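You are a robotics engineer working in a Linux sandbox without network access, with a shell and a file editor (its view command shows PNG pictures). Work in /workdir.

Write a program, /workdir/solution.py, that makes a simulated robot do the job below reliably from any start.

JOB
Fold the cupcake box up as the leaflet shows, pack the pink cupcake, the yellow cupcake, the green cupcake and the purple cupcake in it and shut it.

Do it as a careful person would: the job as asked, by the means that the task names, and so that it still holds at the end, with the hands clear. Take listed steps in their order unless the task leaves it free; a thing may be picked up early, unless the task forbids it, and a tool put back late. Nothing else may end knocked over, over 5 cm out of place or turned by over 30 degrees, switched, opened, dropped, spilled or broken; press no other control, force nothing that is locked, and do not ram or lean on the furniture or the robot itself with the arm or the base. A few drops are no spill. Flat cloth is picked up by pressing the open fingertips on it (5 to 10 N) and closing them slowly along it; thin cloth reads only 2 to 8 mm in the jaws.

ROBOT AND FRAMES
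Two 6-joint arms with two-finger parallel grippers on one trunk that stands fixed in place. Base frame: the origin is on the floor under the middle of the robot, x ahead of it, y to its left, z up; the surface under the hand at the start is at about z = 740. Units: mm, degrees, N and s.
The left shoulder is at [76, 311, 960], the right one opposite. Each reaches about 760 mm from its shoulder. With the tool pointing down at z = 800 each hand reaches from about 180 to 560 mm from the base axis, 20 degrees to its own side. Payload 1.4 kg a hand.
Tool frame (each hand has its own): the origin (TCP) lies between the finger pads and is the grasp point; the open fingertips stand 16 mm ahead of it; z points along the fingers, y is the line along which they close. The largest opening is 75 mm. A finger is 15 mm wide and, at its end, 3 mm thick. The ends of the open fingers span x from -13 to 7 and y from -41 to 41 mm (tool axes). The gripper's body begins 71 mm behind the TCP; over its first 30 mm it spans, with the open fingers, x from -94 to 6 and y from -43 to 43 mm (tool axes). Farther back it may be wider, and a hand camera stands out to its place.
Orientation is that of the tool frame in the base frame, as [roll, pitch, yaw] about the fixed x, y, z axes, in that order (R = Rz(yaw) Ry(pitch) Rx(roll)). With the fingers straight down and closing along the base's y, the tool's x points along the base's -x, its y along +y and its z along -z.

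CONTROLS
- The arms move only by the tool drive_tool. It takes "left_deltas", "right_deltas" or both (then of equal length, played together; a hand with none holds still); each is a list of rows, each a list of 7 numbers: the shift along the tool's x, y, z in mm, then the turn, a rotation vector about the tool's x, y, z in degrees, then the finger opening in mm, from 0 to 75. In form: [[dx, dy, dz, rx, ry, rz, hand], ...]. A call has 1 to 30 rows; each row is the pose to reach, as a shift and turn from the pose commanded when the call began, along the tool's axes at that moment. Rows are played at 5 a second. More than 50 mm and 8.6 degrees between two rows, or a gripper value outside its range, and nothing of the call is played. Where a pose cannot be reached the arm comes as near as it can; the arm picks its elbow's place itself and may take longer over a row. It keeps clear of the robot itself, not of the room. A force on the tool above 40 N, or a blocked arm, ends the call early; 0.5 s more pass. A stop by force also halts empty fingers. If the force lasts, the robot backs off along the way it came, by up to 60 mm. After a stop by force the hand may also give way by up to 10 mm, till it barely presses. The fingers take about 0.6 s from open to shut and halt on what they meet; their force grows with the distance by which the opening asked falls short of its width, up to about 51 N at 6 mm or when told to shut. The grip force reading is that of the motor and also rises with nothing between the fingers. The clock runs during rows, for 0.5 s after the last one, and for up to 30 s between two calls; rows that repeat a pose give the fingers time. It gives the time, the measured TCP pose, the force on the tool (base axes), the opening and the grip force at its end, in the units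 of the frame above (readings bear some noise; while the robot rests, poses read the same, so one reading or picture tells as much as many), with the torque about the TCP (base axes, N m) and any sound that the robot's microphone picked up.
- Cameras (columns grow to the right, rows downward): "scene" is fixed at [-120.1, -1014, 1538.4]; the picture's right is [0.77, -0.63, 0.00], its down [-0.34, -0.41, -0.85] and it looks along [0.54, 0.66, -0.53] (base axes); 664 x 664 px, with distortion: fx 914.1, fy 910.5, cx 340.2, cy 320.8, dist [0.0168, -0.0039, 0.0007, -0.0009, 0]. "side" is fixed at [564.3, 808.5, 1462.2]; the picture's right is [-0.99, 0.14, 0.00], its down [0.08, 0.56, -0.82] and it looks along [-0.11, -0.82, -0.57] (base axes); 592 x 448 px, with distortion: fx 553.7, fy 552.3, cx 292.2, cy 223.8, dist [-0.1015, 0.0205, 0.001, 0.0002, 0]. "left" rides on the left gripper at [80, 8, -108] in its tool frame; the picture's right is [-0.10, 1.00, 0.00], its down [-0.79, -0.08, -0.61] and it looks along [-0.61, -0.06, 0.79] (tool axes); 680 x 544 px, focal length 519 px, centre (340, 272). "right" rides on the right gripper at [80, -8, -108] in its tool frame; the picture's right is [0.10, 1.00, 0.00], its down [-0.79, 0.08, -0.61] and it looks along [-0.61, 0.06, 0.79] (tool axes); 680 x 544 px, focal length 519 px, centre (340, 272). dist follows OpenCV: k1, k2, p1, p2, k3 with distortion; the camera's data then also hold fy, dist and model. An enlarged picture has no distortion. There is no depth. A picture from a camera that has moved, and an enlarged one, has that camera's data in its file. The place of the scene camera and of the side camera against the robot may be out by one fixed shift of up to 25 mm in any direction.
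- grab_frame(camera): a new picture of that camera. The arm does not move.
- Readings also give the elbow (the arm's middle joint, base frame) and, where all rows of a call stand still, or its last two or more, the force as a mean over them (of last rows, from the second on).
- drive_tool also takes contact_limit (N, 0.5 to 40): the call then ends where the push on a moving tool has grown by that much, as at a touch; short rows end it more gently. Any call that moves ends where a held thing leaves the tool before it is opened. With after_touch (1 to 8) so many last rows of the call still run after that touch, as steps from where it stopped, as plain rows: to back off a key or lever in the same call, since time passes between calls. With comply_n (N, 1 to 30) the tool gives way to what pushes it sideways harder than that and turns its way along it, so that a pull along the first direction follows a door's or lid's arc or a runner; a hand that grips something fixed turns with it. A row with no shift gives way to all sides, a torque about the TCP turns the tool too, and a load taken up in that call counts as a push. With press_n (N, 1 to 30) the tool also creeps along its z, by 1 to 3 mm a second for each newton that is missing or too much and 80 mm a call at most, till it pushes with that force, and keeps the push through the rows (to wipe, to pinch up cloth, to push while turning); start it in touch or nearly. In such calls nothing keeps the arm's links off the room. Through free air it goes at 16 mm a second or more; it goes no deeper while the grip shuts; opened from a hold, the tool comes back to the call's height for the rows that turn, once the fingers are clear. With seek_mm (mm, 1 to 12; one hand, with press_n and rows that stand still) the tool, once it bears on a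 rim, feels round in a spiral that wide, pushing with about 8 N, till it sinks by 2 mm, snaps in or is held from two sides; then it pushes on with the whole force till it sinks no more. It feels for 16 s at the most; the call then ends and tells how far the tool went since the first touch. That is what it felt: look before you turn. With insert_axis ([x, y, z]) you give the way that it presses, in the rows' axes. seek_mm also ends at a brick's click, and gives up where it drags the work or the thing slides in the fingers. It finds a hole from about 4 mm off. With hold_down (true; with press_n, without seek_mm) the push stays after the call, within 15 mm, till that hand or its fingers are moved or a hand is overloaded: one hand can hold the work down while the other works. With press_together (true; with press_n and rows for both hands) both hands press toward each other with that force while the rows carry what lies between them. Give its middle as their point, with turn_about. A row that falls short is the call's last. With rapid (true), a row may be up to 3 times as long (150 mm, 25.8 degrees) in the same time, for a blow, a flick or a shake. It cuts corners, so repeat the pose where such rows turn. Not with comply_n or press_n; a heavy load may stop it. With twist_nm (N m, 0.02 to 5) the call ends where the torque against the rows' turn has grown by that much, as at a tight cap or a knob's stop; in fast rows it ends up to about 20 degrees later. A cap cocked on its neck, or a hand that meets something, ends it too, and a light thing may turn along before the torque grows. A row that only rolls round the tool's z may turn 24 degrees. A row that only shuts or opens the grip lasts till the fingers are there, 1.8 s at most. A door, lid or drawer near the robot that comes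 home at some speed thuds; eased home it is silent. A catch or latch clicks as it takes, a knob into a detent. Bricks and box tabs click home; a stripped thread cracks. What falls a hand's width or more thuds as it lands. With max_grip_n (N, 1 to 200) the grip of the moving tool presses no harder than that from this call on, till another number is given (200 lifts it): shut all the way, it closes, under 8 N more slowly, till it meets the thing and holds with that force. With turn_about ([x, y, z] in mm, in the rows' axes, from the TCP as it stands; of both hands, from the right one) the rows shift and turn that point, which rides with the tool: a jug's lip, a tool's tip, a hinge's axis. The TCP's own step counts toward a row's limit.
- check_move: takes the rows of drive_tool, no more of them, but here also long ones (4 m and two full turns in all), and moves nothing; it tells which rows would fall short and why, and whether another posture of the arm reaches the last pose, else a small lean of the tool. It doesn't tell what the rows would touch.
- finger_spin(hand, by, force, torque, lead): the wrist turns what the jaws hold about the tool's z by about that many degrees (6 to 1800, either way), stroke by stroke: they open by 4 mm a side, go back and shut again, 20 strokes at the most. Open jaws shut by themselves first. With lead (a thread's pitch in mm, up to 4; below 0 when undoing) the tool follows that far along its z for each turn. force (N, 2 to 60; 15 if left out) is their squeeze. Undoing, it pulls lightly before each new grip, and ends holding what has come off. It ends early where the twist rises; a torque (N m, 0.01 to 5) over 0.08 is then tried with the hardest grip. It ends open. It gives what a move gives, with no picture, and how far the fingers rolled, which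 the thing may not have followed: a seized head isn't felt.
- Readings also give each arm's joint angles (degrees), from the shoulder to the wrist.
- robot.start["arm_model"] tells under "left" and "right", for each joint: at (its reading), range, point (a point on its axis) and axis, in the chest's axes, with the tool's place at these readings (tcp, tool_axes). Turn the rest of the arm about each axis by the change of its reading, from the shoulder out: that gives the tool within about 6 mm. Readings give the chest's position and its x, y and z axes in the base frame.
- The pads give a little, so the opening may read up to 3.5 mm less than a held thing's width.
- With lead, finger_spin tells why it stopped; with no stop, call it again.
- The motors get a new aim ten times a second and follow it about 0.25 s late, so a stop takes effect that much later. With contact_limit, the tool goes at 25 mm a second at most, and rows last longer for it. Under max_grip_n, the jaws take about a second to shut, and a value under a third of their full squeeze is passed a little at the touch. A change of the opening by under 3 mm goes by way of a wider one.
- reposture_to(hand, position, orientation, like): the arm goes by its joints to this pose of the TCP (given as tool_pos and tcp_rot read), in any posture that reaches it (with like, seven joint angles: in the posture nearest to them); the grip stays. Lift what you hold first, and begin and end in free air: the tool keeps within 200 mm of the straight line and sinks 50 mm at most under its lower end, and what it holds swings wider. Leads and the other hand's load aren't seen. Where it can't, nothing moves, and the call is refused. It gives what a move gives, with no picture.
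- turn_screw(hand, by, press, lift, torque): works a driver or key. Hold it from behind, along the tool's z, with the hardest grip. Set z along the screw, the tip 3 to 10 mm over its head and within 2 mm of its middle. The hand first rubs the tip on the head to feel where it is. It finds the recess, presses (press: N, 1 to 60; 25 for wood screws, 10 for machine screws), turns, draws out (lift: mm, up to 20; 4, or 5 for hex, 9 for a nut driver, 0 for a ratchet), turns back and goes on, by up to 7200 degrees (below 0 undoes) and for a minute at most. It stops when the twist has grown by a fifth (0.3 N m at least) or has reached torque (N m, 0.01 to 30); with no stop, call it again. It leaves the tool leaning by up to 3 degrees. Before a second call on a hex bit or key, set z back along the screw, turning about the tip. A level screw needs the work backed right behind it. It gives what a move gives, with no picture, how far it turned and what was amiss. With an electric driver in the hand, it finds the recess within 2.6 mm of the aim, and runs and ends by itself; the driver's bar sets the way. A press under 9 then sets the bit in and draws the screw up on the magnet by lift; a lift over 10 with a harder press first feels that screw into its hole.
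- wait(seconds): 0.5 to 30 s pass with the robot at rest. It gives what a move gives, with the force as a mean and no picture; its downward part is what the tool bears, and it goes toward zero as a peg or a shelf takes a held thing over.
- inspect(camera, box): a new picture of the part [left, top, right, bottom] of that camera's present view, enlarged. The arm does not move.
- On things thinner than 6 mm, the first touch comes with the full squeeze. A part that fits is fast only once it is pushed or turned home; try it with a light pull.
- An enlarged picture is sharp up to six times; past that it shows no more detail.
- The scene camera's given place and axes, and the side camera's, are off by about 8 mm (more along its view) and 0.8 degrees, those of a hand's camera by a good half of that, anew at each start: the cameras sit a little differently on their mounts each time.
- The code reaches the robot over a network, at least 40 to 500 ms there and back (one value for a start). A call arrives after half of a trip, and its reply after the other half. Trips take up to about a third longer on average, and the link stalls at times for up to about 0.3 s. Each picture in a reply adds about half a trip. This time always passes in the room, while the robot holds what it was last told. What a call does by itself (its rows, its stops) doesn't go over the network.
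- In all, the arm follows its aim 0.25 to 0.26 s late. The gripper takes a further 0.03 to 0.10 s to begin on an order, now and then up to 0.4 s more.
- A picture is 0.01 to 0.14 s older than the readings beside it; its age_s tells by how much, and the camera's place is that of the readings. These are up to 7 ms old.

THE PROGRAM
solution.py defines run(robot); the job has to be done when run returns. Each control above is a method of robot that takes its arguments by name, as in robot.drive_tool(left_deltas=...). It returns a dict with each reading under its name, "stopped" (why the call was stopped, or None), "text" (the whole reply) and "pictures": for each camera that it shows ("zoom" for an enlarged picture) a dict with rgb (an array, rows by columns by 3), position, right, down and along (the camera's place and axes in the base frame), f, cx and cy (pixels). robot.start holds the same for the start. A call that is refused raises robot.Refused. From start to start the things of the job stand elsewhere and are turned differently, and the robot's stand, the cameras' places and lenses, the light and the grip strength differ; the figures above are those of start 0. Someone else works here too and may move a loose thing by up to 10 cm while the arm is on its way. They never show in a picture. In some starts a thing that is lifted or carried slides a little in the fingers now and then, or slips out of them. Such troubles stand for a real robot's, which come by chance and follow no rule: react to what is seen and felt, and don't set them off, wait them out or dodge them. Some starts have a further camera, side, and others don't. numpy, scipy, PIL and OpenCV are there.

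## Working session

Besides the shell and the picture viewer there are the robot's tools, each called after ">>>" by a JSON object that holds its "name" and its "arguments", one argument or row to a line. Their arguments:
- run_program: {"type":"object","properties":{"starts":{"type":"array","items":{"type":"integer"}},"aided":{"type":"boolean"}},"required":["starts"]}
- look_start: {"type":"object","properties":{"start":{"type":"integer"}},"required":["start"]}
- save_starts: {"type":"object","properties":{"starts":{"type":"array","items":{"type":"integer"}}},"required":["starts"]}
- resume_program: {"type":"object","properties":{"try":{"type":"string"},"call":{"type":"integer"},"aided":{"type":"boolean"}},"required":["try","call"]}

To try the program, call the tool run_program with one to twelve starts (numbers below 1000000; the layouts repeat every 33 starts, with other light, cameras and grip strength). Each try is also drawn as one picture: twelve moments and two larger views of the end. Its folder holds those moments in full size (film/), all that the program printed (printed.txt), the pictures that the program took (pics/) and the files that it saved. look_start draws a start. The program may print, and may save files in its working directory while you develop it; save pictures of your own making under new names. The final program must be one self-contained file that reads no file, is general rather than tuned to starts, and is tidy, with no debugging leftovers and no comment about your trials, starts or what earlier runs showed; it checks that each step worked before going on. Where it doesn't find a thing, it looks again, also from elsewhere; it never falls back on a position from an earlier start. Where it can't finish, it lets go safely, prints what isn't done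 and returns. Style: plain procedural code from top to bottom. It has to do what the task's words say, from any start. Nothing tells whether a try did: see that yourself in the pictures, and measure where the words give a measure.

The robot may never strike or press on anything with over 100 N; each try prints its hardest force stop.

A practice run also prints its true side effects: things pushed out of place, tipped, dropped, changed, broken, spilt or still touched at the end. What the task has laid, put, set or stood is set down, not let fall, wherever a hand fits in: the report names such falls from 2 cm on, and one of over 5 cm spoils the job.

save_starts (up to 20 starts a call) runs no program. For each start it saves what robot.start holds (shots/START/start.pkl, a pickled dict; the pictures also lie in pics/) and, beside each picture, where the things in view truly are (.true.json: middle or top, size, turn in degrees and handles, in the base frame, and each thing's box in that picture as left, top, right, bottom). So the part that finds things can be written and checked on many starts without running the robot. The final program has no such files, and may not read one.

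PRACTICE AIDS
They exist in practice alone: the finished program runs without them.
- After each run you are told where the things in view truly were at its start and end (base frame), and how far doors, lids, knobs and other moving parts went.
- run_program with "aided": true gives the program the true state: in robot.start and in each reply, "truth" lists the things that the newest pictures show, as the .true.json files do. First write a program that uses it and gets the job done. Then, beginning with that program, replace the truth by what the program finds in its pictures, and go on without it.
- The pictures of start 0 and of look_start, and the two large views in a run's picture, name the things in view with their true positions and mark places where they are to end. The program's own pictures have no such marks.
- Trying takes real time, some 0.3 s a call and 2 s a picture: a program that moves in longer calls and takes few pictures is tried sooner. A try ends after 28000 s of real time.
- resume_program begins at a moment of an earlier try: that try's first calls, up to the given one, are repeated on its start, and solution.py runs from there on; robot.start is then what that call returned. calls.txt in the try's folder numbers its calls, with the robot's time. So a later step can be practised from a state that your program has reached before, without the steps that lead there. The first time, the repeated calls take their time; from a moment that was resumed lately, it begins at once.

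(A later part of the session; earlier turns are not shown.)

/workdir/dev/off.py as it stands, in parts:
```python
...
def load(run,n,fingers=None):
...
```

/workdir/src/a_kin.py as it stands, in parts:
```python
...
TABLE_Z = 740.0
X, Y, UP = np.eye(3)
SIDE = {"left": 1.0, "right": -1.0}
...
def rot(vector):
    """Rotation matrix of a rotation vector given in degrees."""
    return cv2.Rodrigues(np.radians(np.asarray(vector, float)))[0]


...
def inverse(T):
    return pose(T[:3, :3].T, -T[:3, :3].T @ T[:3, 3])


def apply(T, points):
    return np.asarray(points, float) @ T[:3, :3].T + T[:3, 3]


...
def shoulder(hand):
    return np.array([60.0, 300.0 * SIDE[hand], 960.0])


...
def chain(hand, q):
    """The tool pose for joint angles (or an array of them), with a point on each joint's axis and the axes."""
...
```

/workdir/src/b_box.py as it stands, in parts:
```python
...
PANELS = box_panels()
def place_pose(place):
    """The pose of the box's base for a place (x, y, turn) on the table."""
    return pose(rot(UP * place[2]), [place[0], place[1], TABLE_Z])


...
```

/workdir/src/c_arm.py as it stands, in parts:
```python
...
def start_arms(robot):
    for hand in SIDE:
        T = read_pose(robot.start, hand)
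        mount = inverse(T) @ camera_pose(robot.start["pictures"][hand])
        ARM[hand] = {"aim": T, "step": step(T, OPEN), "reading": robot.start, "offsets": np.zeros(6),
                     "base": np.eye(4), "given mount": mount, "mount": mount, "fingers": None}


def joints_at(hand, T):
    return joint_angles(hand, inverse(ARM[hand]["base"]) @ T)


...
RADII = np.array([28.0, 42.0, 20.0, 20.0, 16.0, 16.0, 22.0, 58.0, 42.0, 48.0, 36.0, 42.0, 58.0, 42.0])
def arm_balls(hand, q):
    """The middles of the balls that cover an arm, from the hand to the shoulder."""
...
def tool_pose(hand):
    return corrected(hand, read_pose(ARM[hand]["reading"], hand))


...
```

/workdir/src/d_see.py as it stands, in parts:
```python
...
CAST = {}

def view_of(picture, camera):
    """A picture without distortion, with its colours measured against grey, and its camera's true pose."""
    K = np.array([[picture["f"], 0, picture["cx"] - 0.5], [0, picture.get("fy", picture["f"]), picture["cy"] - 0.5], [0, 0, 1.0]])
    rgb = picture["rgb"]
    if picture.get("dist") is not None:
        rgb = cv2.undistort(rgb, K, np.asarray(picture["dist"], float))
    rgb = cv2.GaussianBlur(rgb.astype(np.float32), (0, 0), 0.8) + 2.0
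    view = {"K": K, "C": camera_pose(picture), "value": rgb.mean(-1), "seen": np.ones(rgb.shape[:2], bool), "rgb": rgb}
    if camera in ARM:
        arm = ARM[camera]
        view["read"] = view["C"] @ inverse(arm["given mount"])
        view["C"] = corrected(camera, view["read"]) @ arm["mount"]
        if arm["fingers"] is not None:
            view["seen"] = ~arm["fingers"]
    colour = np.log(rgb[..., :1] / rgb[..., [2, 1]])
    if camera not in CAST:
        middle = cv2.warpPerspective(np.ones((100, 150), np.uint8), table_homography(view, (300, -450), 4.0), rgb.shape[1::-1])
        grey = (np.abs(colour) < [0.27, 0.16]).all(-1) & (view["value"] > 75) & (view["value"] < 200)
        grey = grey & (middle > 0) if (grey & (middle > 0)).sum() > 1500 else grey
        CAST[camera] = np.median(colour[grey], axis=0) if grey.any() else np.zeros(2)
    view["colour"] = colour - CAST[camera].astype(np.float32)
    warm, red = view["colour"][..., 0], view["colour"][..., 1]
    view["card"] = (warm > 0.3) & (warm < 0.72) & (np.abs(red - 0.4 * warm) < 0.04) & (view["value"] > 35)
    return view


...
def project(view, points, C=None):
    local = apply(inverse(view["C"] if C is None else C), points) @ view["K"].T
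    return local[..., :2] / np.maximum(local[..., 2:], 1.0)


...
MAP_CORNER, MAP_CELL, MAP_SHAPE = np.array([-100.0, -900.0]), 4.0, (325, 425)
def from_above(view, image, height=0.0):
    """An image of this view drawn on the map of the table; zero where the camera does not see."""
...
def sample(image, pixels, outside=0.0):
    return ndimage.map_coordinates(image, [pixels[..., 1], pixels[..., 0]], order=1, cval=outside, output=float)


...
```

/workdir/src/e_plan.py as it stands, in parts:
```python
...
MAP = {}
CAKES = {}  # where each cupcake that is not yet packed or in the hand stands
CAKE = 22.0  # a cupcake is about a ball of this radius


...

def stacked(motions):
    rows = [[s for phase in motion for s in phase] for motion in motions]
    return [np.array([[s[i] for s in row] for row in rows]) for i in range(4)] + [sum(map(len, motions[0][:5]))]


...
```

```bash
cd /workdir; cat > dev/lib.py <<'E'
import glob, pickle, json, sys, time
exec(''.join(open(f).read() for f in sorted(glob.glob('/workdir/src/[a-f]*.py'))))
np.set_printoptions(precision=1, suppress=True, linewidth=220)
def log(*a): pass
D={}
class R: pass
def start(s):
    r=R(); r.start=pickle.load(open(f'/workdir/shots/{s}/start.pkl','rb')); CAST.clear(); start_arms(r)
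    truth={}
    for f in glob.glob(f'/workdir/shots/{s}/pics/*.true.json'):
        for t in json.load(open(f)): truth[t['name']]=t
    return r,truth
def save(name,ims,cols):
    h=max(i.shape[0] for i in ims); w=max(i.shape[1] for i in ims)
    out=np.zeros((h*((len(ims)+cols-1)//cols),w*cols,3),np.uint8)
    for k,i in enumerate(ims): out[k//cols*h:k//cols*h+i.shape[0],k%cols*w:k%cols*w+i.shape[1]]=np.clip(i,0,255) if i.ndim==3 else np.clip(i,0,255)[...,None]
    cv2.imwrite(name,out[...,::-1])
E
cat > dev/m1.py <<'E'
exec(open('/workdir/dev/lib.py').read())
ims=[]
for s in (0,4,5,6,13,16):
    r,truth=start(s)
    for c in ('scene','side'):
        v=view_of(r.start['pictures'][c],c)
        ims.append(np.stack([from_above(v,v['rgb'][...,i]) for i in range(3)],-1)[::-1,::-1])
save('pics/m.png',ims,4)
E
python dev/m1.py
```

```text
Traceback (most recent call last):
  File "/workdir/dev/m1.py", line 4, in <module>
    r,truth=start(s)
            ~~~~~^^^
  File "<string>", line 11, in start
TypeError: string indices must be integers, not 'str'
```

View /workdir/pics/m.png

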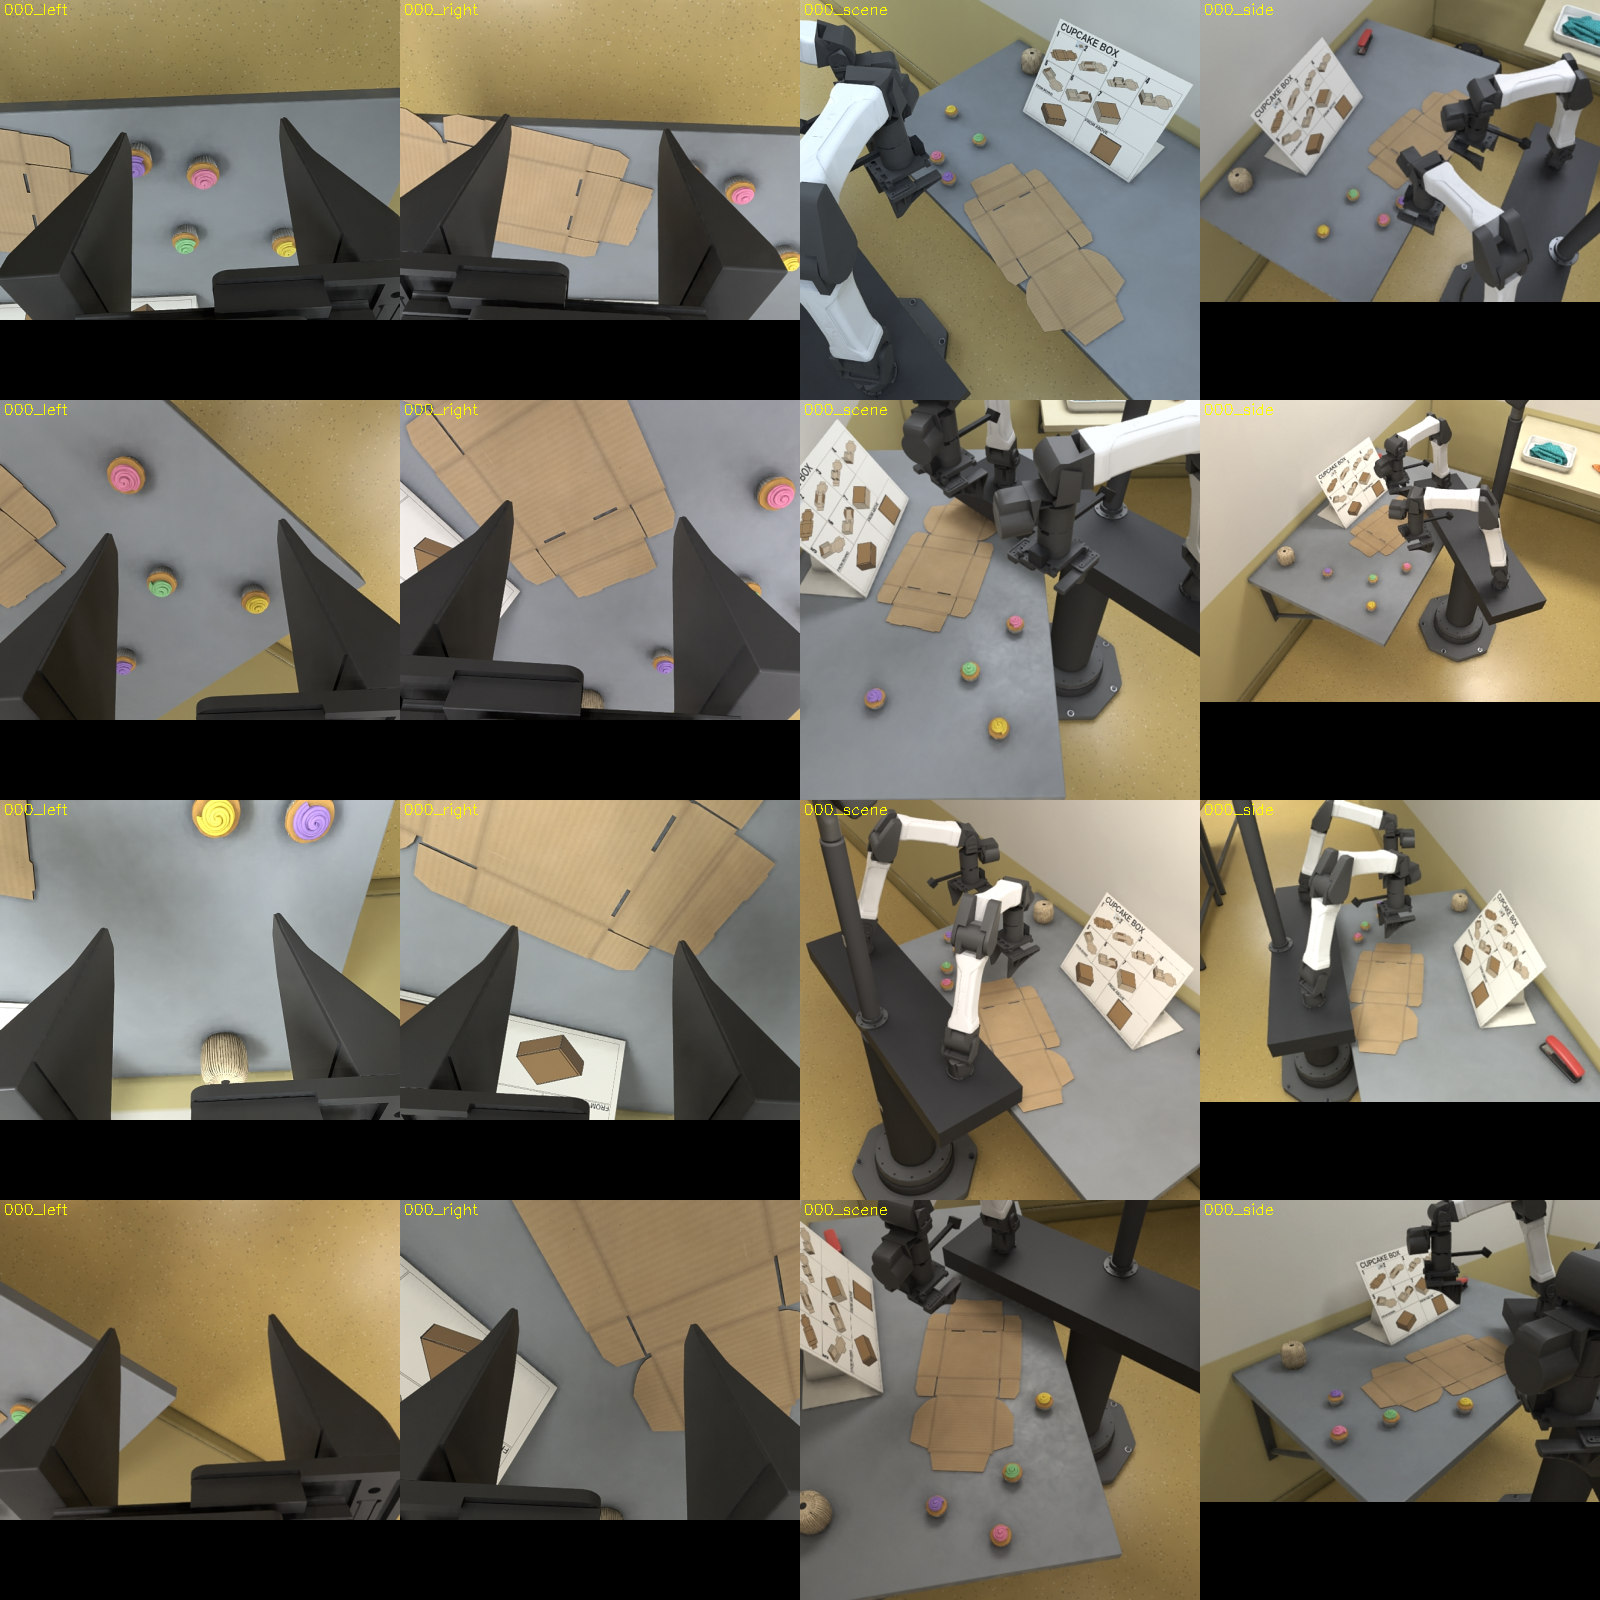

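```bash
cd /workdir; sed -i "s/for t in json.load(open(f)): /for t in json.load(open(f))['things']: /" dev/lib.py; python dev/m1.py; python - <<'E'
exec(open('/workdir/dev/lib.py').read())
for s in range(20):
    r,t=start(s)
    if s==0: print([k for k in t if 'box' not in k]); print([v for k,v in t.items() if 'cupcake' not in k])
    print(s,[(k[:7],v.get('centre'),v.get('yaw')) for k,v in t.items() if 'cupcake' not in k])
E
```

```text
['pink cupcake', 'yellow cupcake', 'green cupcake', 'purple cupcake']
[]
0 []
1 []
2 []
3 []
4 []
5 []
6 []
7 []
8 []
9 []
10 []
11 []
12 []
13 []
14 []
15 []
16 []
17 []
18 []
19 []
```

View /workdir/pics/m.png

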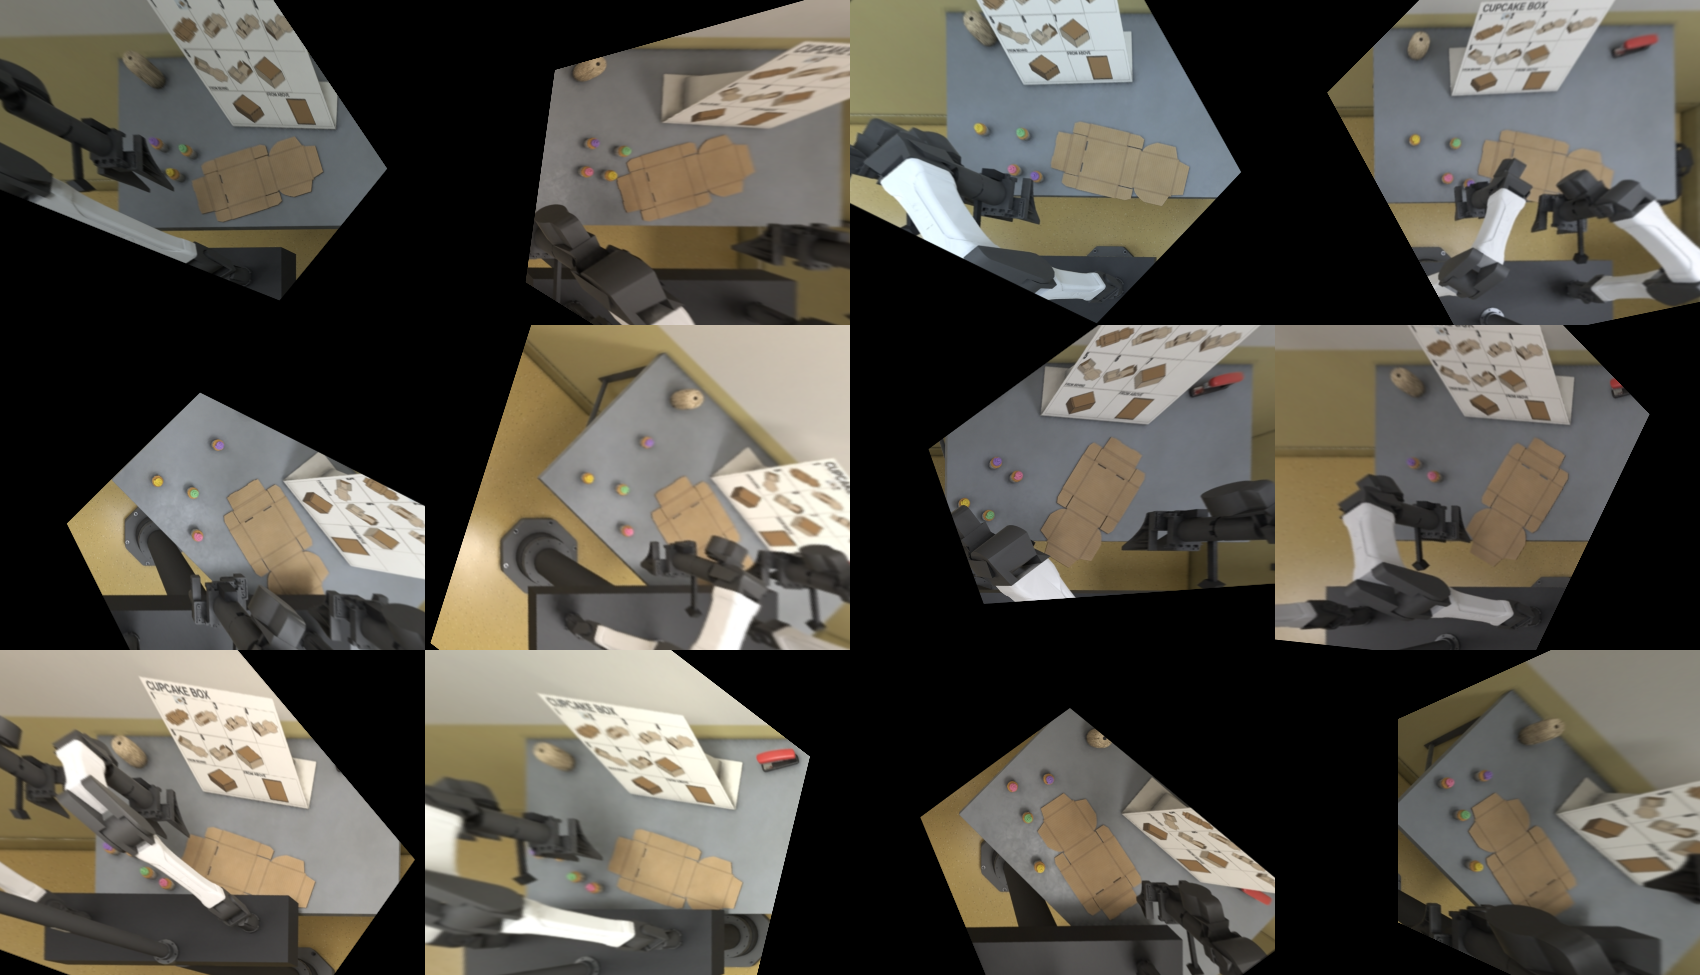

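>>> {"name": "save_starts", "arguments": {
  "starts": [33,34,35,36,37,38,39,40,41,42,43,44,45,46,47,48,49,50,51,52]
}}

```text
shots/33: start.pkl, pics/000_scene.true.json, pics/000_right.true.json, pics/000_left.true.json, pics/000_side.true.json
shots/34: start.pkl, pics/000_scene.true.json, pics/000_right.true.json, pics/000_left.true.json, pics/000_side.true.json
shots/35: start.pkl, pics/000_scene.true.json, pics/000_right.true.json, pics/000_left.true.json, pics/000_side.true.json
shots/36: start.pkl, pics/000_scene.true.json, pics/000_right.true.json, pics/000_left.true.json, pics/000_side.true.json
shots/37: start.pkl, pics/000_scene.true.json, pics/000_right.true.json, pics/000_left.true.json, pics/000_side.true.json
shots/38: start.pkl, pics/000_scene.true.json, pics/000_right.true.json, pics/000_left.true.json, pics/000_side.true.json
shots/39: start.pkl, pics/000_scene.true.json, pics/000_right.true.json, pics/000_left.true.json, pics/000_side.true.json
shots/40: start.pkl, pics/000_scene.true.json, pics/000_right.true.json, pics/000_left.true.json, pics/000_side.true.json
shots/41: start.pkl, pics/000_scene.true.json, pics/000_right.true.json, pics/000_left.true.json, pics/000_side.true.json
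shots/42: start.pkl, pics/000_scene.true.json, pics/000_right.true.json, pics/000_left.true.json, pics/000_side.true.json
shots/43: start.pkl, pics/000_scene.true.json, pics/000_right.true.json, pics/000_left.true.json, pics/000_side.true.json
shots/44: start.pkl, pics/000_scene.true.json, pics/000_right.true.json, pics/000_left.true.json, pics/000_side.true.json
shots/45: start.pkl, pics/000_scene.true.json, pics/000_right.true.json, pics/000_left.true.json, pics/000_side.true.json
shots/46: start.pkl, pics/000_scene.true.json, pics/000_right.true.json, pics/000_left.true.json, pics/000_side.true.json
shots/47: start.pkl, pics/000_scene.true.json, pics/000_right.true.json, pics/000_left.true.json, pics/000_side.true.json
shots/48: start.pkl, pics/000_scene.true.json, pics/000_right.true.json, pics/000_left.true.json, pics/000_side.true.json
shots/49: start.pkl, pics/000_scene.true.json, pics/000_right.true.json, pics/000_left.true.json, pics/000_side.true.json
shots/50: start.pkl, pics/000_scene.true.json, pics/000_right.true.json, pics/000_left.true.json, pics/000_side.true.json
shots/51: start.pkl, pics/000_scene.true.json, pics/000_right.true.json, pics/000_left.true.json, pics/000_side.true.json
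shots/52: start.pkl, pics/000_scene.true.json, pics/000_right.true.json, pics/000_left.true.json, pics/000_side.true.json
```

```bash
cd /workdir; for s in $(seq 33 52); do ls shots/$s/pics | grep -c side.png; done | tr '\n' ' '; grep -n "def drag" -A32 dev/x_act.py | head -70; python - <<'E'
exec(open('/workdir/dev/lib.py').read())
for s in (0,33,5,38):
    r,t=start(s); print(s,[(k[:7],v.get('centre'),v.get('yaw')) for k,v in t.items() if 'centre' in v and 'now' not in v]); print(t['pink cupcake'])
E
```

```text
1 1 1 1 1 1 1 1 1 1 1 1 1 1 1 1 1 1 1 1 162:def drag(robot, h, to, P=(0, 0, 3.)):
163-    B = nowB(); d = np.array([*to, TABLE_Z]) - B[:3, 3]
164-    opts = {}
165-    for a in range(0, 360, 30):
166-        for l in (0, 15, 30):
167-            T = shift(UP * 3 * sin(l)) @ tool(P, *leaning(heading(a), 0, l, 1)); dl = B[:3, :3].T @ d; f = -UP * 7 + 3.4 * unit(dl)
168-            opts[a, l] = ([step(shift(UP * 70) @ T, 40)], [step(T, 40), step(T, 40, -UP * 7)], [step(T, 40, f), step(shift(dl) @ T, 40, f)], [step(shift(dl) @ T, 40), step(shift(dl + UP * 70) @ T, 40)])
169-    S = best(h, opts, B)
170-    travel(robot, h, S[0][0]); drive(robot, h, S[1] + S[2] + S[3], .4); say('dragged', h)
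171-
172-
173-def upright(hand, point, lean=12.0, roll=0.0):
174-    """A tool pose with its tips at the point, leaning towards its own shoulder."""
175-    out = unit((point - shoulder(hand)) * [1, 1, 0])
176-    return tool(point, out * sin(lean) - UP * cos(lean), rot(UP * roll) @ -out)
177-
178-
179:def drag2(robot, to, points):
180-    a = now_place(); to = np.array(to, float); to[2] = a[2] + wrap(to[2] - a[2])
181-    plans = {}
182-    for h, P in points.items():
183-        path = [apply(place_pose(a + (to - a) * t), [*P, 3.5]) for t in np.linspace(0, 1, 7)]
184-        T = [upright(h, p, 15) for p in path]; log(h, reach_margin(h, np.array(T)))
185-        plans[h] = [step(T[0], 0), step(T[0], 0, -UP * 7)] + [step(t, 0, -UP * 7 + 3.4 * unit(q - p)) for t, p, q in zip(T[1:], path, path[1:])] + [step(T[-1], 0), step(shift(UP * 80) @ T[-1], 0)]
186-        travel(robot, h, step(shift(UP * 80) @ T[0], 0))
187-    drive_together(robot, plans, .4); say('dragged', *points); log(now_place())
188-
189-
190-def lever_steps(name, length, along, top, slant, camera, push=7.0, lean=4):
191-    p = PANELS[name]; out = -p['out']; crease = p['crease'] + p['axis'] * along
192-    def at(angle, gap, height, force):
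193-        radial = out * cos(angle) + UP * sin(angle)
194-        T, f = finger_at(crease + radial * (length + 3 + gap) + UP * (height - 1.2), out, lean, slant, camera, 0, 1)
195-        return step(T, 0, -radial * force[0] - UP * force[1])
196-    touch = [at(0, 12, 0, (0, 0)), at(0, 12, 0, (0, 4)), at(0, 0, 0, (push + 2, 4))]
197-    arc = [at(a, 0, 0, (push, 0)) for a in np.linspace(0, top, 9)]
198-    return [at(0, 12, 50, (0, 0))], touch, arc, arc[-2:0:-1] + [at(3, 0, 0, (0, 0)), at(3, 15, 0, (0, 0)), at(3, 15, 40, (0, 0))]
199-
200-
201-def holds(name, point, press, side=0.0):
202-    out = PANELS[name]['out']
203-    return {(a, l, c): hold_steps(np.array(point), (press, -out * side), bearing(out) + a, l, c) for a in range(-120, 121, 40) for l in (5, 15, 28) for c in (1, -1)}
204-
205-
206-def lever(robot, worker, name, length, along, holder_at, top=45, press=16):
207-    B = nowB(); helper = OTHER[worker]
208-    L, H = best2(worker, {(s, c): lever_steps(name, length, along, top, s, c) for s in (-20, -10, 0, 10, 20) for c in (1, -1)}, holds(name, holder_at, press, 3), B)
209-    travel(robot, helper, H[0][0]); drive(robot, helper, H[1], .5); say('hold', helper)
210-    travel(robot, worker, L[0][0]); drive(robot, worker, L[1], .3); say('edge', worker)
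211-    for i in (0, 2, 4, 6): drive(robot, worker, L[2][i:i + 2 + (i == 6)], .2); say('lift', worker)
0 [('cupcake', [473.0, -168.0, 741.0], -163.0), ('pink cu', [511.0, 173.0, 761.0], -126.0), ('yellow ', [498.0, 83.0, 761.0], -34.0), ('green c', [591.0, 31.0, 761.0], -16.0), ('purple ', [621.0, 151.0, 761.0], -171.0)]
{'name': 'pink cupcake', 'centre': [511.0, 173.0, 761.0], 'size': [43.0, 43.0, 43.0], 'yaw': -126.0, 'tilt': 0, 'foot_top_z': [740.0, 783.0]}
33 [('cupcake', [473.0, -168.0, 741.0], -163.0), ('pink cu', [511.0, 173.0, 761.0], -126.0), ('yellow ', [498.0, 83.0, 761.0], -34.0), ('green c', [591.0, 31.0, 761.0], -16.0), ('purple ', [621.0, 151.0, 761.0], -171.0)]
{'name': 'pink cupcake', 'centre': [511.0, 173.0, 761.0], 'size': [43.0, 43.0, 43.0], 'yaw': -126.0, 'tilt': 0, 'foot_top_z': [740.0, 783.0]}
5 [('cupcake', [370.0, -254.0, 741.0], 121.0), ('pink cu', [360.0, 31.0, 761.0], 31.0), ('yellow ', [566.0, 182.0, 761.0], 70.0), ('green c', [521.0, 47.0, 761.0], -130.0), ('purple ', [704.0, -49.0, 761.0], 96.0)]
{'name': 'pink cupcake', 'centre': [360.0, 31.0, 761.0], 'size': [43.0, 43.0, 43.0], 'yaw': 31.0, 'tilt': 0, 'foot_top_z': [740.0, 783.0], 'box': [182, 94, 247, 160]}
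38 [('cupcake', [370.0, -254.0, 741.0], 121.0), ('pink cu', [360.0, 31.0, 761.0], 31.0), ('yellow ', [566.0, 182.0, 761.0], 70.0), ('green c', [521.0, 47.0, 761.0], -130.0), ('purple ', [704.0, -49.0, 761.0], 96.0)]
{'name': 'pink cupcake', 'centre': [360.0, 31.0, 761.0], 'size': [43.0, 43.0, 43.0], 'yaw': 31.0, 'tilt': 0, 'foot_top_z': [740.0, 783.0]}
```

```bash
cd /workdir; cat > src/d_tab.py <<'E'


# ---------------------------------------------------------------- the table and the cupcakes on it

MAP = {}  # for each cell, how far it is inside the table's edge, and how far from the things that stand about
MAP_POINTS = np.indices(MAP_SHAPE).transpose(1, 2, 0) * MAP_CELL + MAP_CORNER
FROSTING = {"pink": (0.38, 0.55), "yellow": (1.1, 0.15), "green": (0.08, -0.32), "purple": (-0.18, 0.28)}
FROSTING_HEIGHT = 35.0


def map_value(name, points):
    return sample(MAP[name], ((points[..., :2] - MAP_CORNER) / MAP_CELL)[..., ::-1], -50.0)


def best_span(coordinate, weights):
    """The interval of a coordinate over which the weights have the largest sum."""
    low = coordinate.min()
    total = np.r_[0.0, np.bincount(((coordinate - low) / MAP_CELL).astype(int), weights).cumsum()]
    end = (total - np.minimum.accumulate(total)).argmax()
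    return low + MAP_CELL * np.array([total[:end + 1].argmin(), end])


def fit_table(evidence):
    """How far each cell lies inside the rectangle that holds the most evidence."""
    points, weights = MAP_POINTS[::2, ::2].reshape(-1, 2), evidence[::2, ::2].ravel() - 0.01
    best = (-np.inf, None, None)
    for angle in np.arange(-45.0, 45.0, 1.5):
        axes = rot(UP * angle)[:2, :2]
        coordinates = (points @ axes).T
        inside, spans = [np.abs(c - np.median(c[weights > 0])) < 150.0 for c in coordinates], [None, None]
        for i in (0, 1, 0, 1):
            spans[i] = best_span(coordinates[i], weights * inside[1 - i])
            inside[i] = (coordinates[i] >= spans[i][0]) & (coordinates[i] < spans[i][1])
        best = max(best, (weights[inside[0] & inside[1]].sum(), axes, np.array(spans)), key=lambda fit: fit[0])
    coordinates = MAP_POINTS @ best[1]
    return np.minimum(coordinates - best[2][:, 0], best[2][:, 1] - coordinates).min(-1)


def map_table(views, place):
    """Finds the table's edges, and the things that stand on it: where no view shows the bare table."""
    blank = np.zeros(MAP_SHAPE, np.uint8)
    for panel in PANELS.values():
        cells = (apply(place_pose(place), panel["outline"])[:, :2] - MAP_CORNER) / MAP_CELL
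        cv2.fillPoly(blank, [np.round(cells[:, ::-1]).astype(np.int32)], 1)
    around = ndimage.distance_transform_edt(blank == 0) * MAP_CELL
    bare, floor, lit = np.zeros((3, *MAP_SHAPE))
    for view in views:
        warm, red = view["colour"][..., 0], view["colour"][..., 1]
        grey = (np.abs(warm) < 0.17) & (np.abs(red) < 0.1)
        near = (from_above(view, grey & (view["value"] > 65)) > 0.99) & (around > 20.0) & (around < 130.0)
        if near.sum() > 300:
            brightness = view["value"] / np.median(from_above(view, view["value"])[near])
            bare += from_above(view, grey & (brightness > 0.68) & (brightness < 1.22))
            floor += from_above(view, (warm > 0.4) & (red < 0.36 * warm) & (red > -0.1) & (brightness > 0.3))
            lit += from_above(view, (brightness > 1.22) | (np.abs(warm) > 0.25) & (brightness > 0.4))
    MAP["table"] = fit_table(np.where(around < 10.0, 0.3, np.clip(bare - 2.0 * floor, -1.0, 1.0)))
    return bare, floor, lit, around
E
cat > dev/m2.py <<'E'
exec(open('/workdir/dev/lib.py').read())
ims=[]
for s in eval(sys.argv[1]):
    r,truth=start(s); b=truth['cupcake box']; place=np.array([*b['centre'][:2],b['yaw']])
    views=[view_of(r.start['pictures'][c],c) for c in ('scene','side')]
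    t=time.time(); bare,floor,lit,around=map_table(views,place)
    im=np.stack([(lit>0.5)*(bare<0.5)*255,np.clip(bare,0,1)*160,np.clip(floor,0,1)*255],-1); im[np.abs(MAP['table'])<3]=255
    ims.append(im[::-1,::-1])
print(time.time()-t)
save('pics/m.png',ims,4)
E
python dev/m2.py 'range(20)'
```

```text
0.17316484451293945
```

View /workdir/pics/m.png

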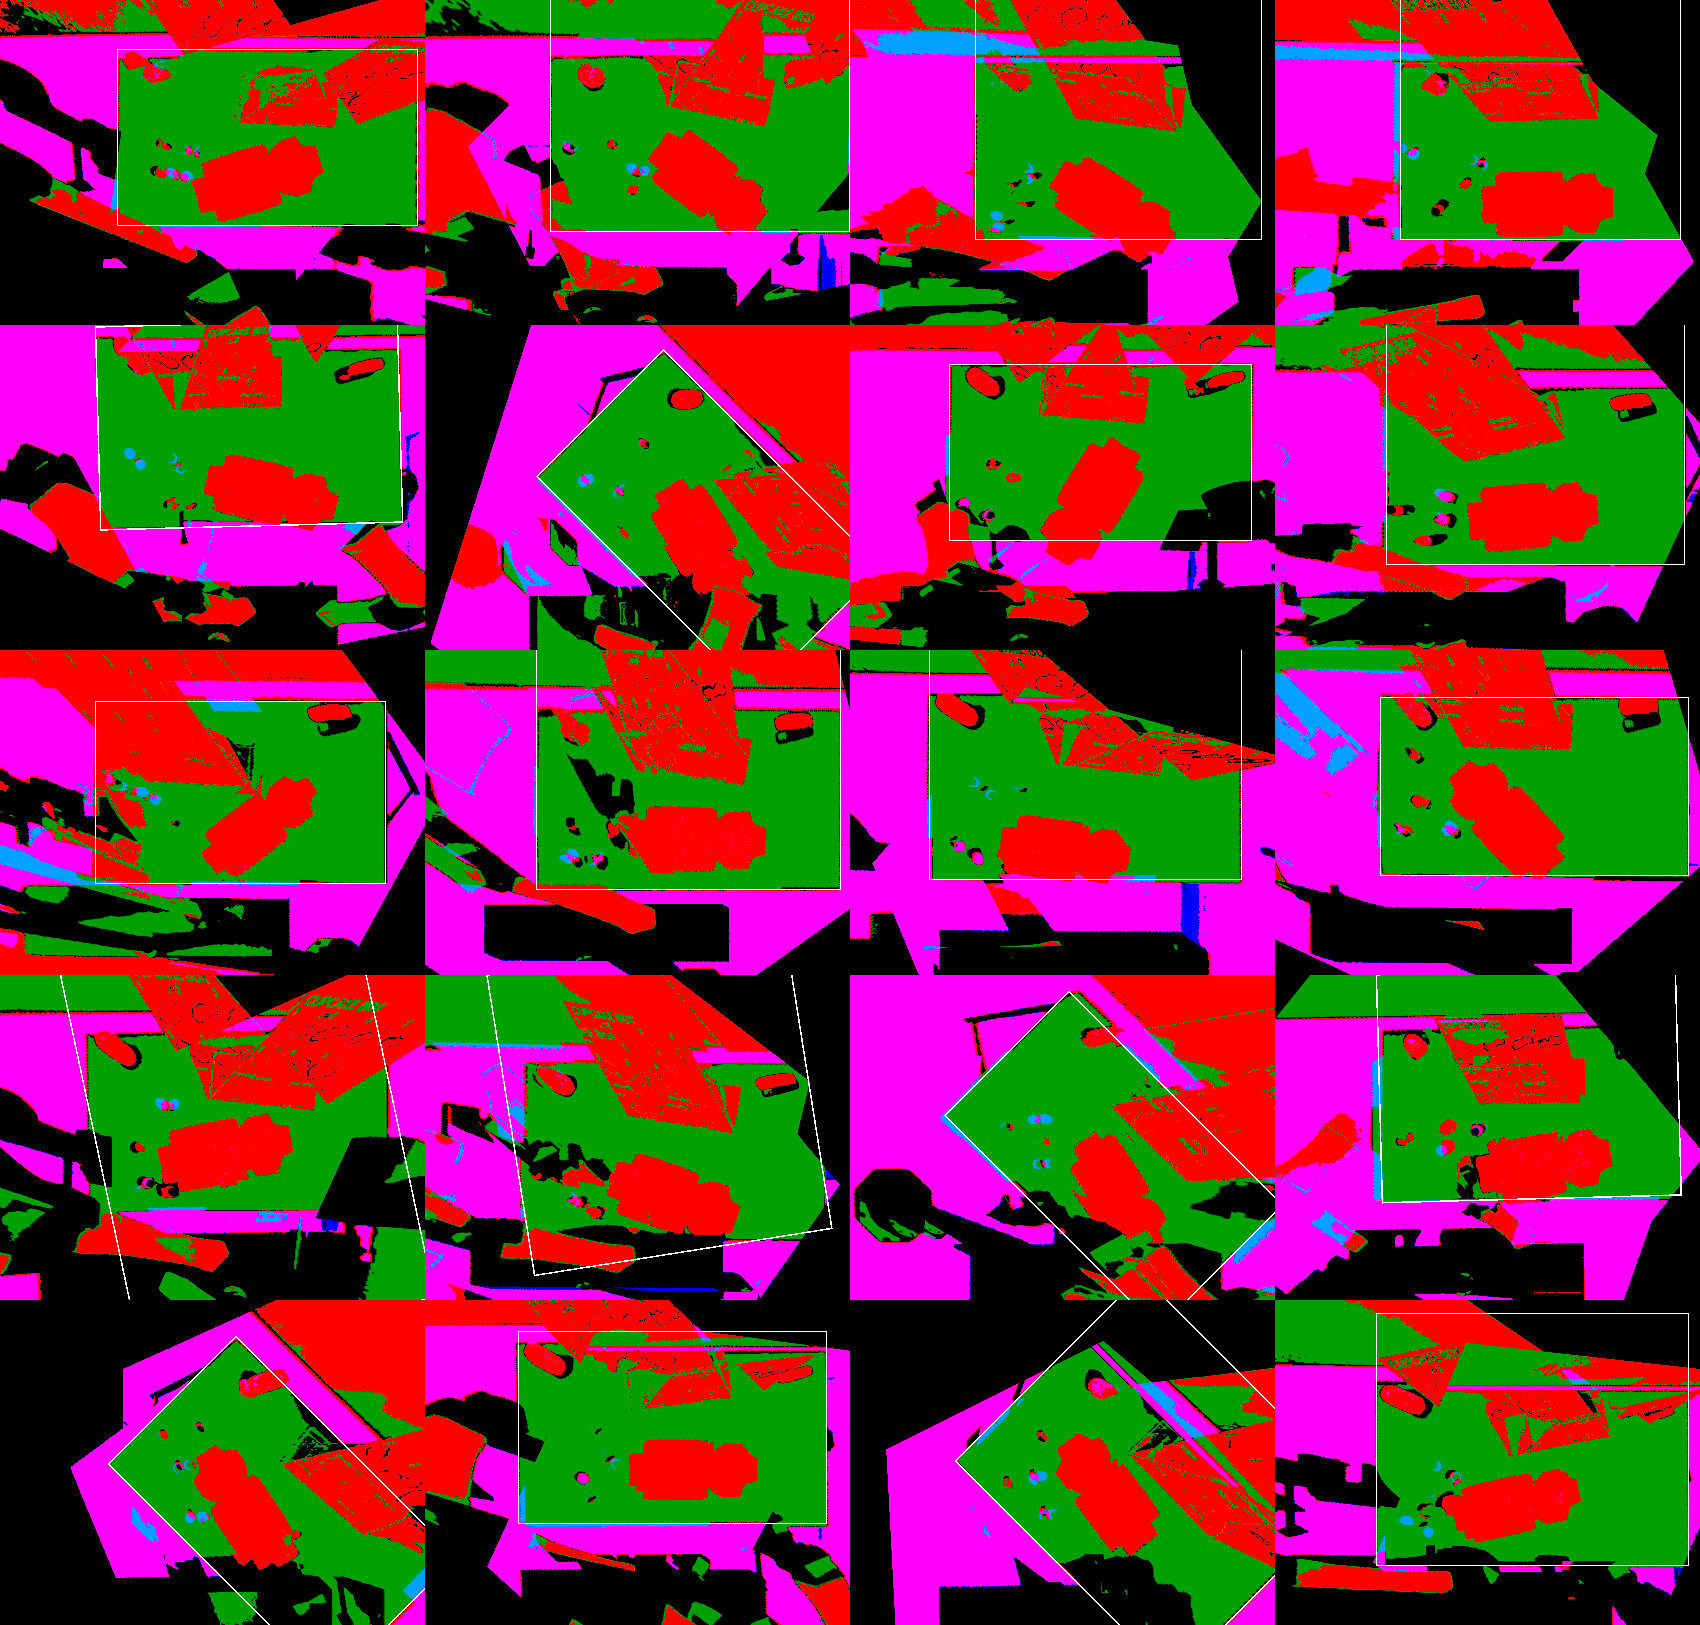

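```bash
cd /workdir; python - <<'E'
import re
s=open('src/d_see.py').read()
s=s.replace('''def view_of(picture, camera):''','''PLATE = np.array([[x, y, z] for x in (-45.0, 165.0) for y in (-385.0, 385.0) for z in (850.0, 905.0)])


def robot_mask(view, camera):
    """Where the robot's own plate, mast and arms hide the table."""
    mask = np.zeros(view["value"].shape, np.uint8)
    balls = [(np.array([0.0, 0.0, z]), 40.0) for z in range(900, 1700, 25)]
    for hand in SIDE.keys() - {camera}:
        T = tool_pose(hand)
        q = joints_at(hand, T)
        links = np.vstack([shoulder(hand) - UP * 50.0, chain(hand, q)[1][1:5]])
        balls += [*zip(arm_balls(hand, q), RADII + 12.0), *((point, 28.0) for point in apply(T, [[-5, -40, -10], [-5, 40, -10]]))]
        balls += [(a + (b - a) * t, 50.0) for a, b in zip(links, links[1:]) for t in np.linspace(0.0, 1.0, 10)]
    for point, radius in balls:
        depth = apply(inverse(view["C"]), point)[2]
        if depth > 2.0 * radius:
            cv2.circle(mask, np.round(project(view, point)).astype(int).tolist(), int(radius * view["K"][0, 0] / depth), 1, -1)
    if apply(inverse(view["C"]), PLATE)[:, 2].min() > 50.0:
        cv2.fillConvexPoly(mask, cv2.convexHull(np.round(project(view, PLATE)).astype(np.int32)), 1)
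    return mask > 0


def view_of(picture, camera):''')
s=s.replace('''    colour = np.log(rgb[..., :1] / rgb[..., [2, 1]])
''','''    view["seen"] = view["seen"] & ~robot_mask(view, camera)
    colour = np.log(rgb[..., :1] / rgb[..., [2, 1]])
''')
open('src/d_see.py','w').write(s)
E
cat > dev/m3.py <<'E'
exec(open('/workdir/dev/lib.py').read())
ims=[]
for s,c in ((5,'side'),(13,'scene'),(13,'side'),(16,'scene'),(4,'side'),(8,'scene')):
    r,truth=start(s); v=view_of(r.start['pictures'][c],c); im=v['rgb']*1.3; im[~v['seen'],0]+=50
    ims.append(cv2.resize(im,None,fx=500/im.shape[1],fy=500/im.shape[1]))
save('pics/m.png',ims,3)
E
python dev/m3.py
```

```text
(no output)
```

View /workdir/pics/m.png

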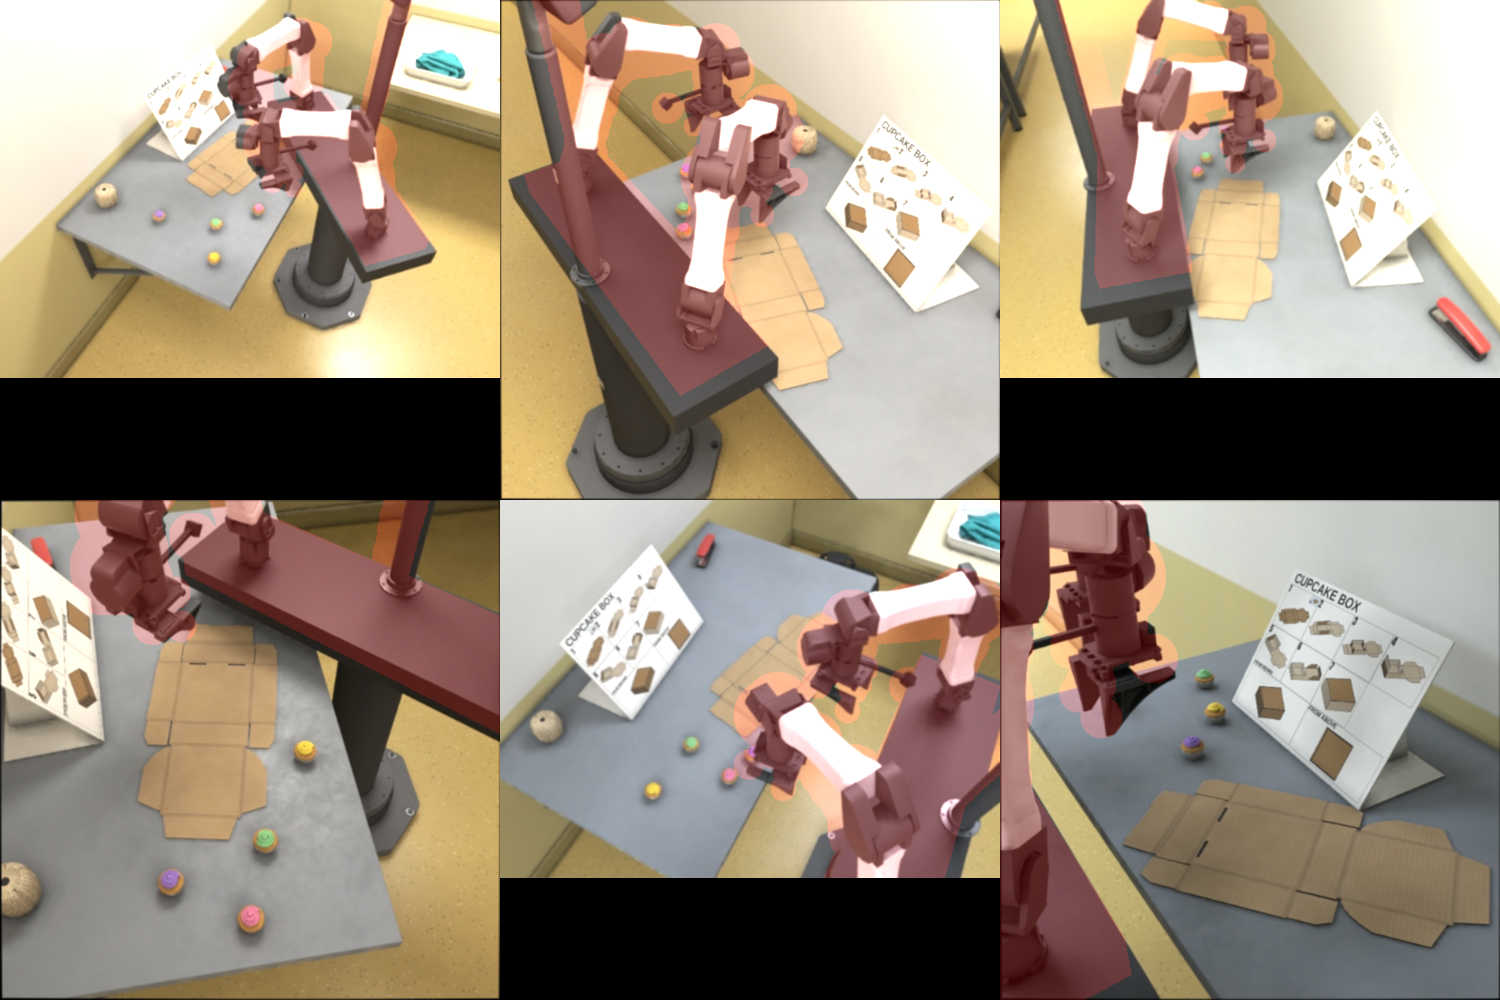

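```bash
cd /workdir; python - <<'E'
s=open('src/d_see.py').read()
s=s.replace("for x in (-45.0, 165.0) for y in (-385.0, 385.0) for z in (850.0, 905.0)]","for x in (-60.0, 172.0) for y in (-415.0, 415.0) for z in (840.0, 905.0)]")
s=s.replace("np.array([0.0, 0.0, z]), 40.0","np.array([-25.0, 0.0, z]), 40.0")
s=s.replace("*((point, 28.0) for point in apply(T, [[-5, -40, -10], [-5, 40, -10]]))]","*((point, 34.0) for point in apply(T, [[x, y, z] for y in (-42, 42) for x, z in ((-5, -10), (-50, -60))]))]")
open('src/d_see.py','w').write(s)
s=open('src/d_tab.py').read()
s=s[:s.index('    MAP["table"] = fit')]+'''    MAP["table"] = fit_table(np.where(around < 10.0, 0.3, np.clip(bare - 3.0 * floor, -2.0, 1.0)) * np.exp(-around / 250.0))
    things = (lit > 0.5) & (bare < 0.5) & (MAP["table"] > 25.0) & (around > 25.0)
    for cake in CAKES.values():
        things &= np.linalg.norm(MAP_POINTS - cake[:2], axis=-1) > 60.0
    labels, count = ndimage.label(ndimage.binary_opening(ndimage.binary_closing(things), iterations=2))
    tall = np.zeros(MAP_SHAPE, np.uint8)
    for i in range(count):
        cells = np.argwhere(labels == i + 1)[:, ::-1].astype(np.int32)
        if len(cells) * MAP_CELL ** 2 > 1200.0:
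            cv2.fillConvexPoly(tall, cv2.convexHull(cells), 1)
    tall[0, 0] = 1
    MAP["tall"] = ndimage.distance_transform_edt(tall == 0) * MAP_CELL
    return bare, floor, lit, around


def frosting(view, colour):
    """How much each pixel looks like this frosting."""
    miss = (view["colour"] - FROSTING[colour]) / (0.45 * np.linalg.norm(FROSTING[colour]))
    if colour == "yellow":
        warm, red = view["colour"][..., 0], view["colour"][..., 1]
        return (warm > 0.8) & (red < 0.2 * warm) & (red > 0.0) & (view["value"] > 60)
    return ((miss ** 2).sum(-1) < 1.0) & (view["value"] > 45)


def find_cake(views, colour):
    """Where a cupcake stands, or None if these views do not show it."""
    evidence = sum(from_above(view, frosting(view, colour), FROSTING_HEIGHT) for view in views) * (MAP["table"] > 0)
    score = ndimage.gaussian_filter(evidence, 3.0) - ndimage.gaussian_filter(evidence, 9.0)
    cell = np.unravel_index(score.argmax(), MAP_SHAPE)
    if score[cell] < 0.12:
        return None
    weights = evidence * (np.linalg.norm(MAP_POINTS - MAP_POINTS[cell], axis=-1) < 32.0)
    D['score']=score[cell]
    return np.r_[(MAP_POINTS * weights[..., None]).sum((0, 1)) / weights.sum(), TABLE_Z]
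'''
s=s.replace('''FROSTING = {''','''CAKES = {}  # where each cupcake that is not yet packed or in the hand stands
CAKE = 22.0  # a cupcake is about a ball of this radius
FROSTING = {''')
open('src/d_tab.py','w').write(s)
s=open('src/e_plan.py').read()
a=s.index('MAP = {}'); b=s.index('def stacked')
s=s[:a]+'\n\n'+s[b:]
open('src/e_plan.py','w').write(s)
E
cat > dev/m2.py <<'E'
exec(open('/workdir/dev/lib.py').read())
ims=[]
for s in eval(sys.argv[1]):
    r,truth=start(s); b=truth['cupcake box']; place=np.array([*b['centre'][:2],b['yaw']]); CAKES.clear()
    views=[view_of(r.start['pictures'][c],c) for c in ('scene','side')]
    map_table(views,place); out=[s]
    for c in FROSTING:
        tr=np.array(truth[c+' cupcake']['centre'])
        for v in views:
            p=find_cake([v],c); out.append('-' if p is None else '%d/%.2f'%(np.linalg.norm(p[:2]-tr[:2]),D['score']))
        p=find_cake(views,c); out.append('|')
        if p is not None: CAKES[c]=p
    print(*out)
    bare,floor,lit,around=map_table(views,place)
    im=np.stack([(MAP['tall']<1)*255,np.clip(bare,0,1)*160,np.clip(floor,0,1)*255],-1); im[np.abs(MAP['table'])<3]=255
    ims.append(cv2.resize(im[::-1,::-1],None,fx=.7,fy=.7))
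save('pics/m.png',ims,5)
E
python dev/m2.py 'range(20)'
```

```text
0 - 2/0.51 | 23/0.28 2/0.46 | 20/0.44 2/0.44 | 28/0.45 2/0.42 |
1 26/0.53 19/0.46 | 25/0.43 21/0.36 | 25/0.37 - | 27/0.41 21/0.28 |
2 15/0.53 9/0.54 | 11/0.42 9/0.32 | 14/0.40 7/0.38 | - 7/0.36 |
3 18/0.55 13/0.51 | 20/0.47 13/0.41 | 15/0.47 12/0.37 | - 13/0.38 |
4 22/0.47 9/0.54 | 25/0.47 11/0.43 | 24/0.44 9/0.33 | 17/0.45 - |
5 12/0.52 28/0.55 | 14/0.47 26/0.40 | 17/0.42 32/0.33 | 18/0.42 32/0.34 |
6 13/0.52 12/0.53 | - - | - - | 11/0.45 9/0.37 |
7 6/0.52 17/0.58 | 8/0.43 18/0.35 | 6/0.41 - | 6/0.36 - |
8 - 257/0.18 | 28/0.42 48/0.25 | 30/0.48 57/0.34 | 21/0.43 48/0.33 |
9 - 848/0.18 | - 10/0.37 | 12/0.28 8/0.38 | - 10/0.36 |
10 27/0.54 15/0.52 | - 23/0.41 | 33/0.46 16/0.38 | 40/0.43 23/0.40 |
11 28/0.57 178/0.20 | 24/0.48 - | - - | 34/0.46 23/0.24 |
12 - 19/0.50 | 12/0.47 17/0.42 | - 18/0.40 | - 20/0.39 |
13 14/0.32 9/0.52 | - - | 14/0.39 6/0.33 | - - |
14 7/0.54 37/0.59 | 5/0.48 39/0.35 | 6/0.47 50/0.35 | 8/0.44 43/0.35 |
15 - 3/0.53 | - 4/0.43 | - 5/0.36 | - 5/0.39 |
16 24/0.50 22/0.52 | 22/0.43 27/0.44 | 22/0.39 23/0.46 | 24/0.40 23/0.45 |
17 22/0.13 10/0.54 | - 7/0.43 | - 9/0.34 | 26/0.49 10/0.39 |
18 30/0.52 20/0.51 | 30/0.47 17/0.42 | 40/0.48 21/0.37 | 27/0.49 17/0.42 |
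19 38/0.53 14/0.51 | 35/0.46 11/0.34 | 41/0.45 13/0.38 | - 13/0.40 |
```

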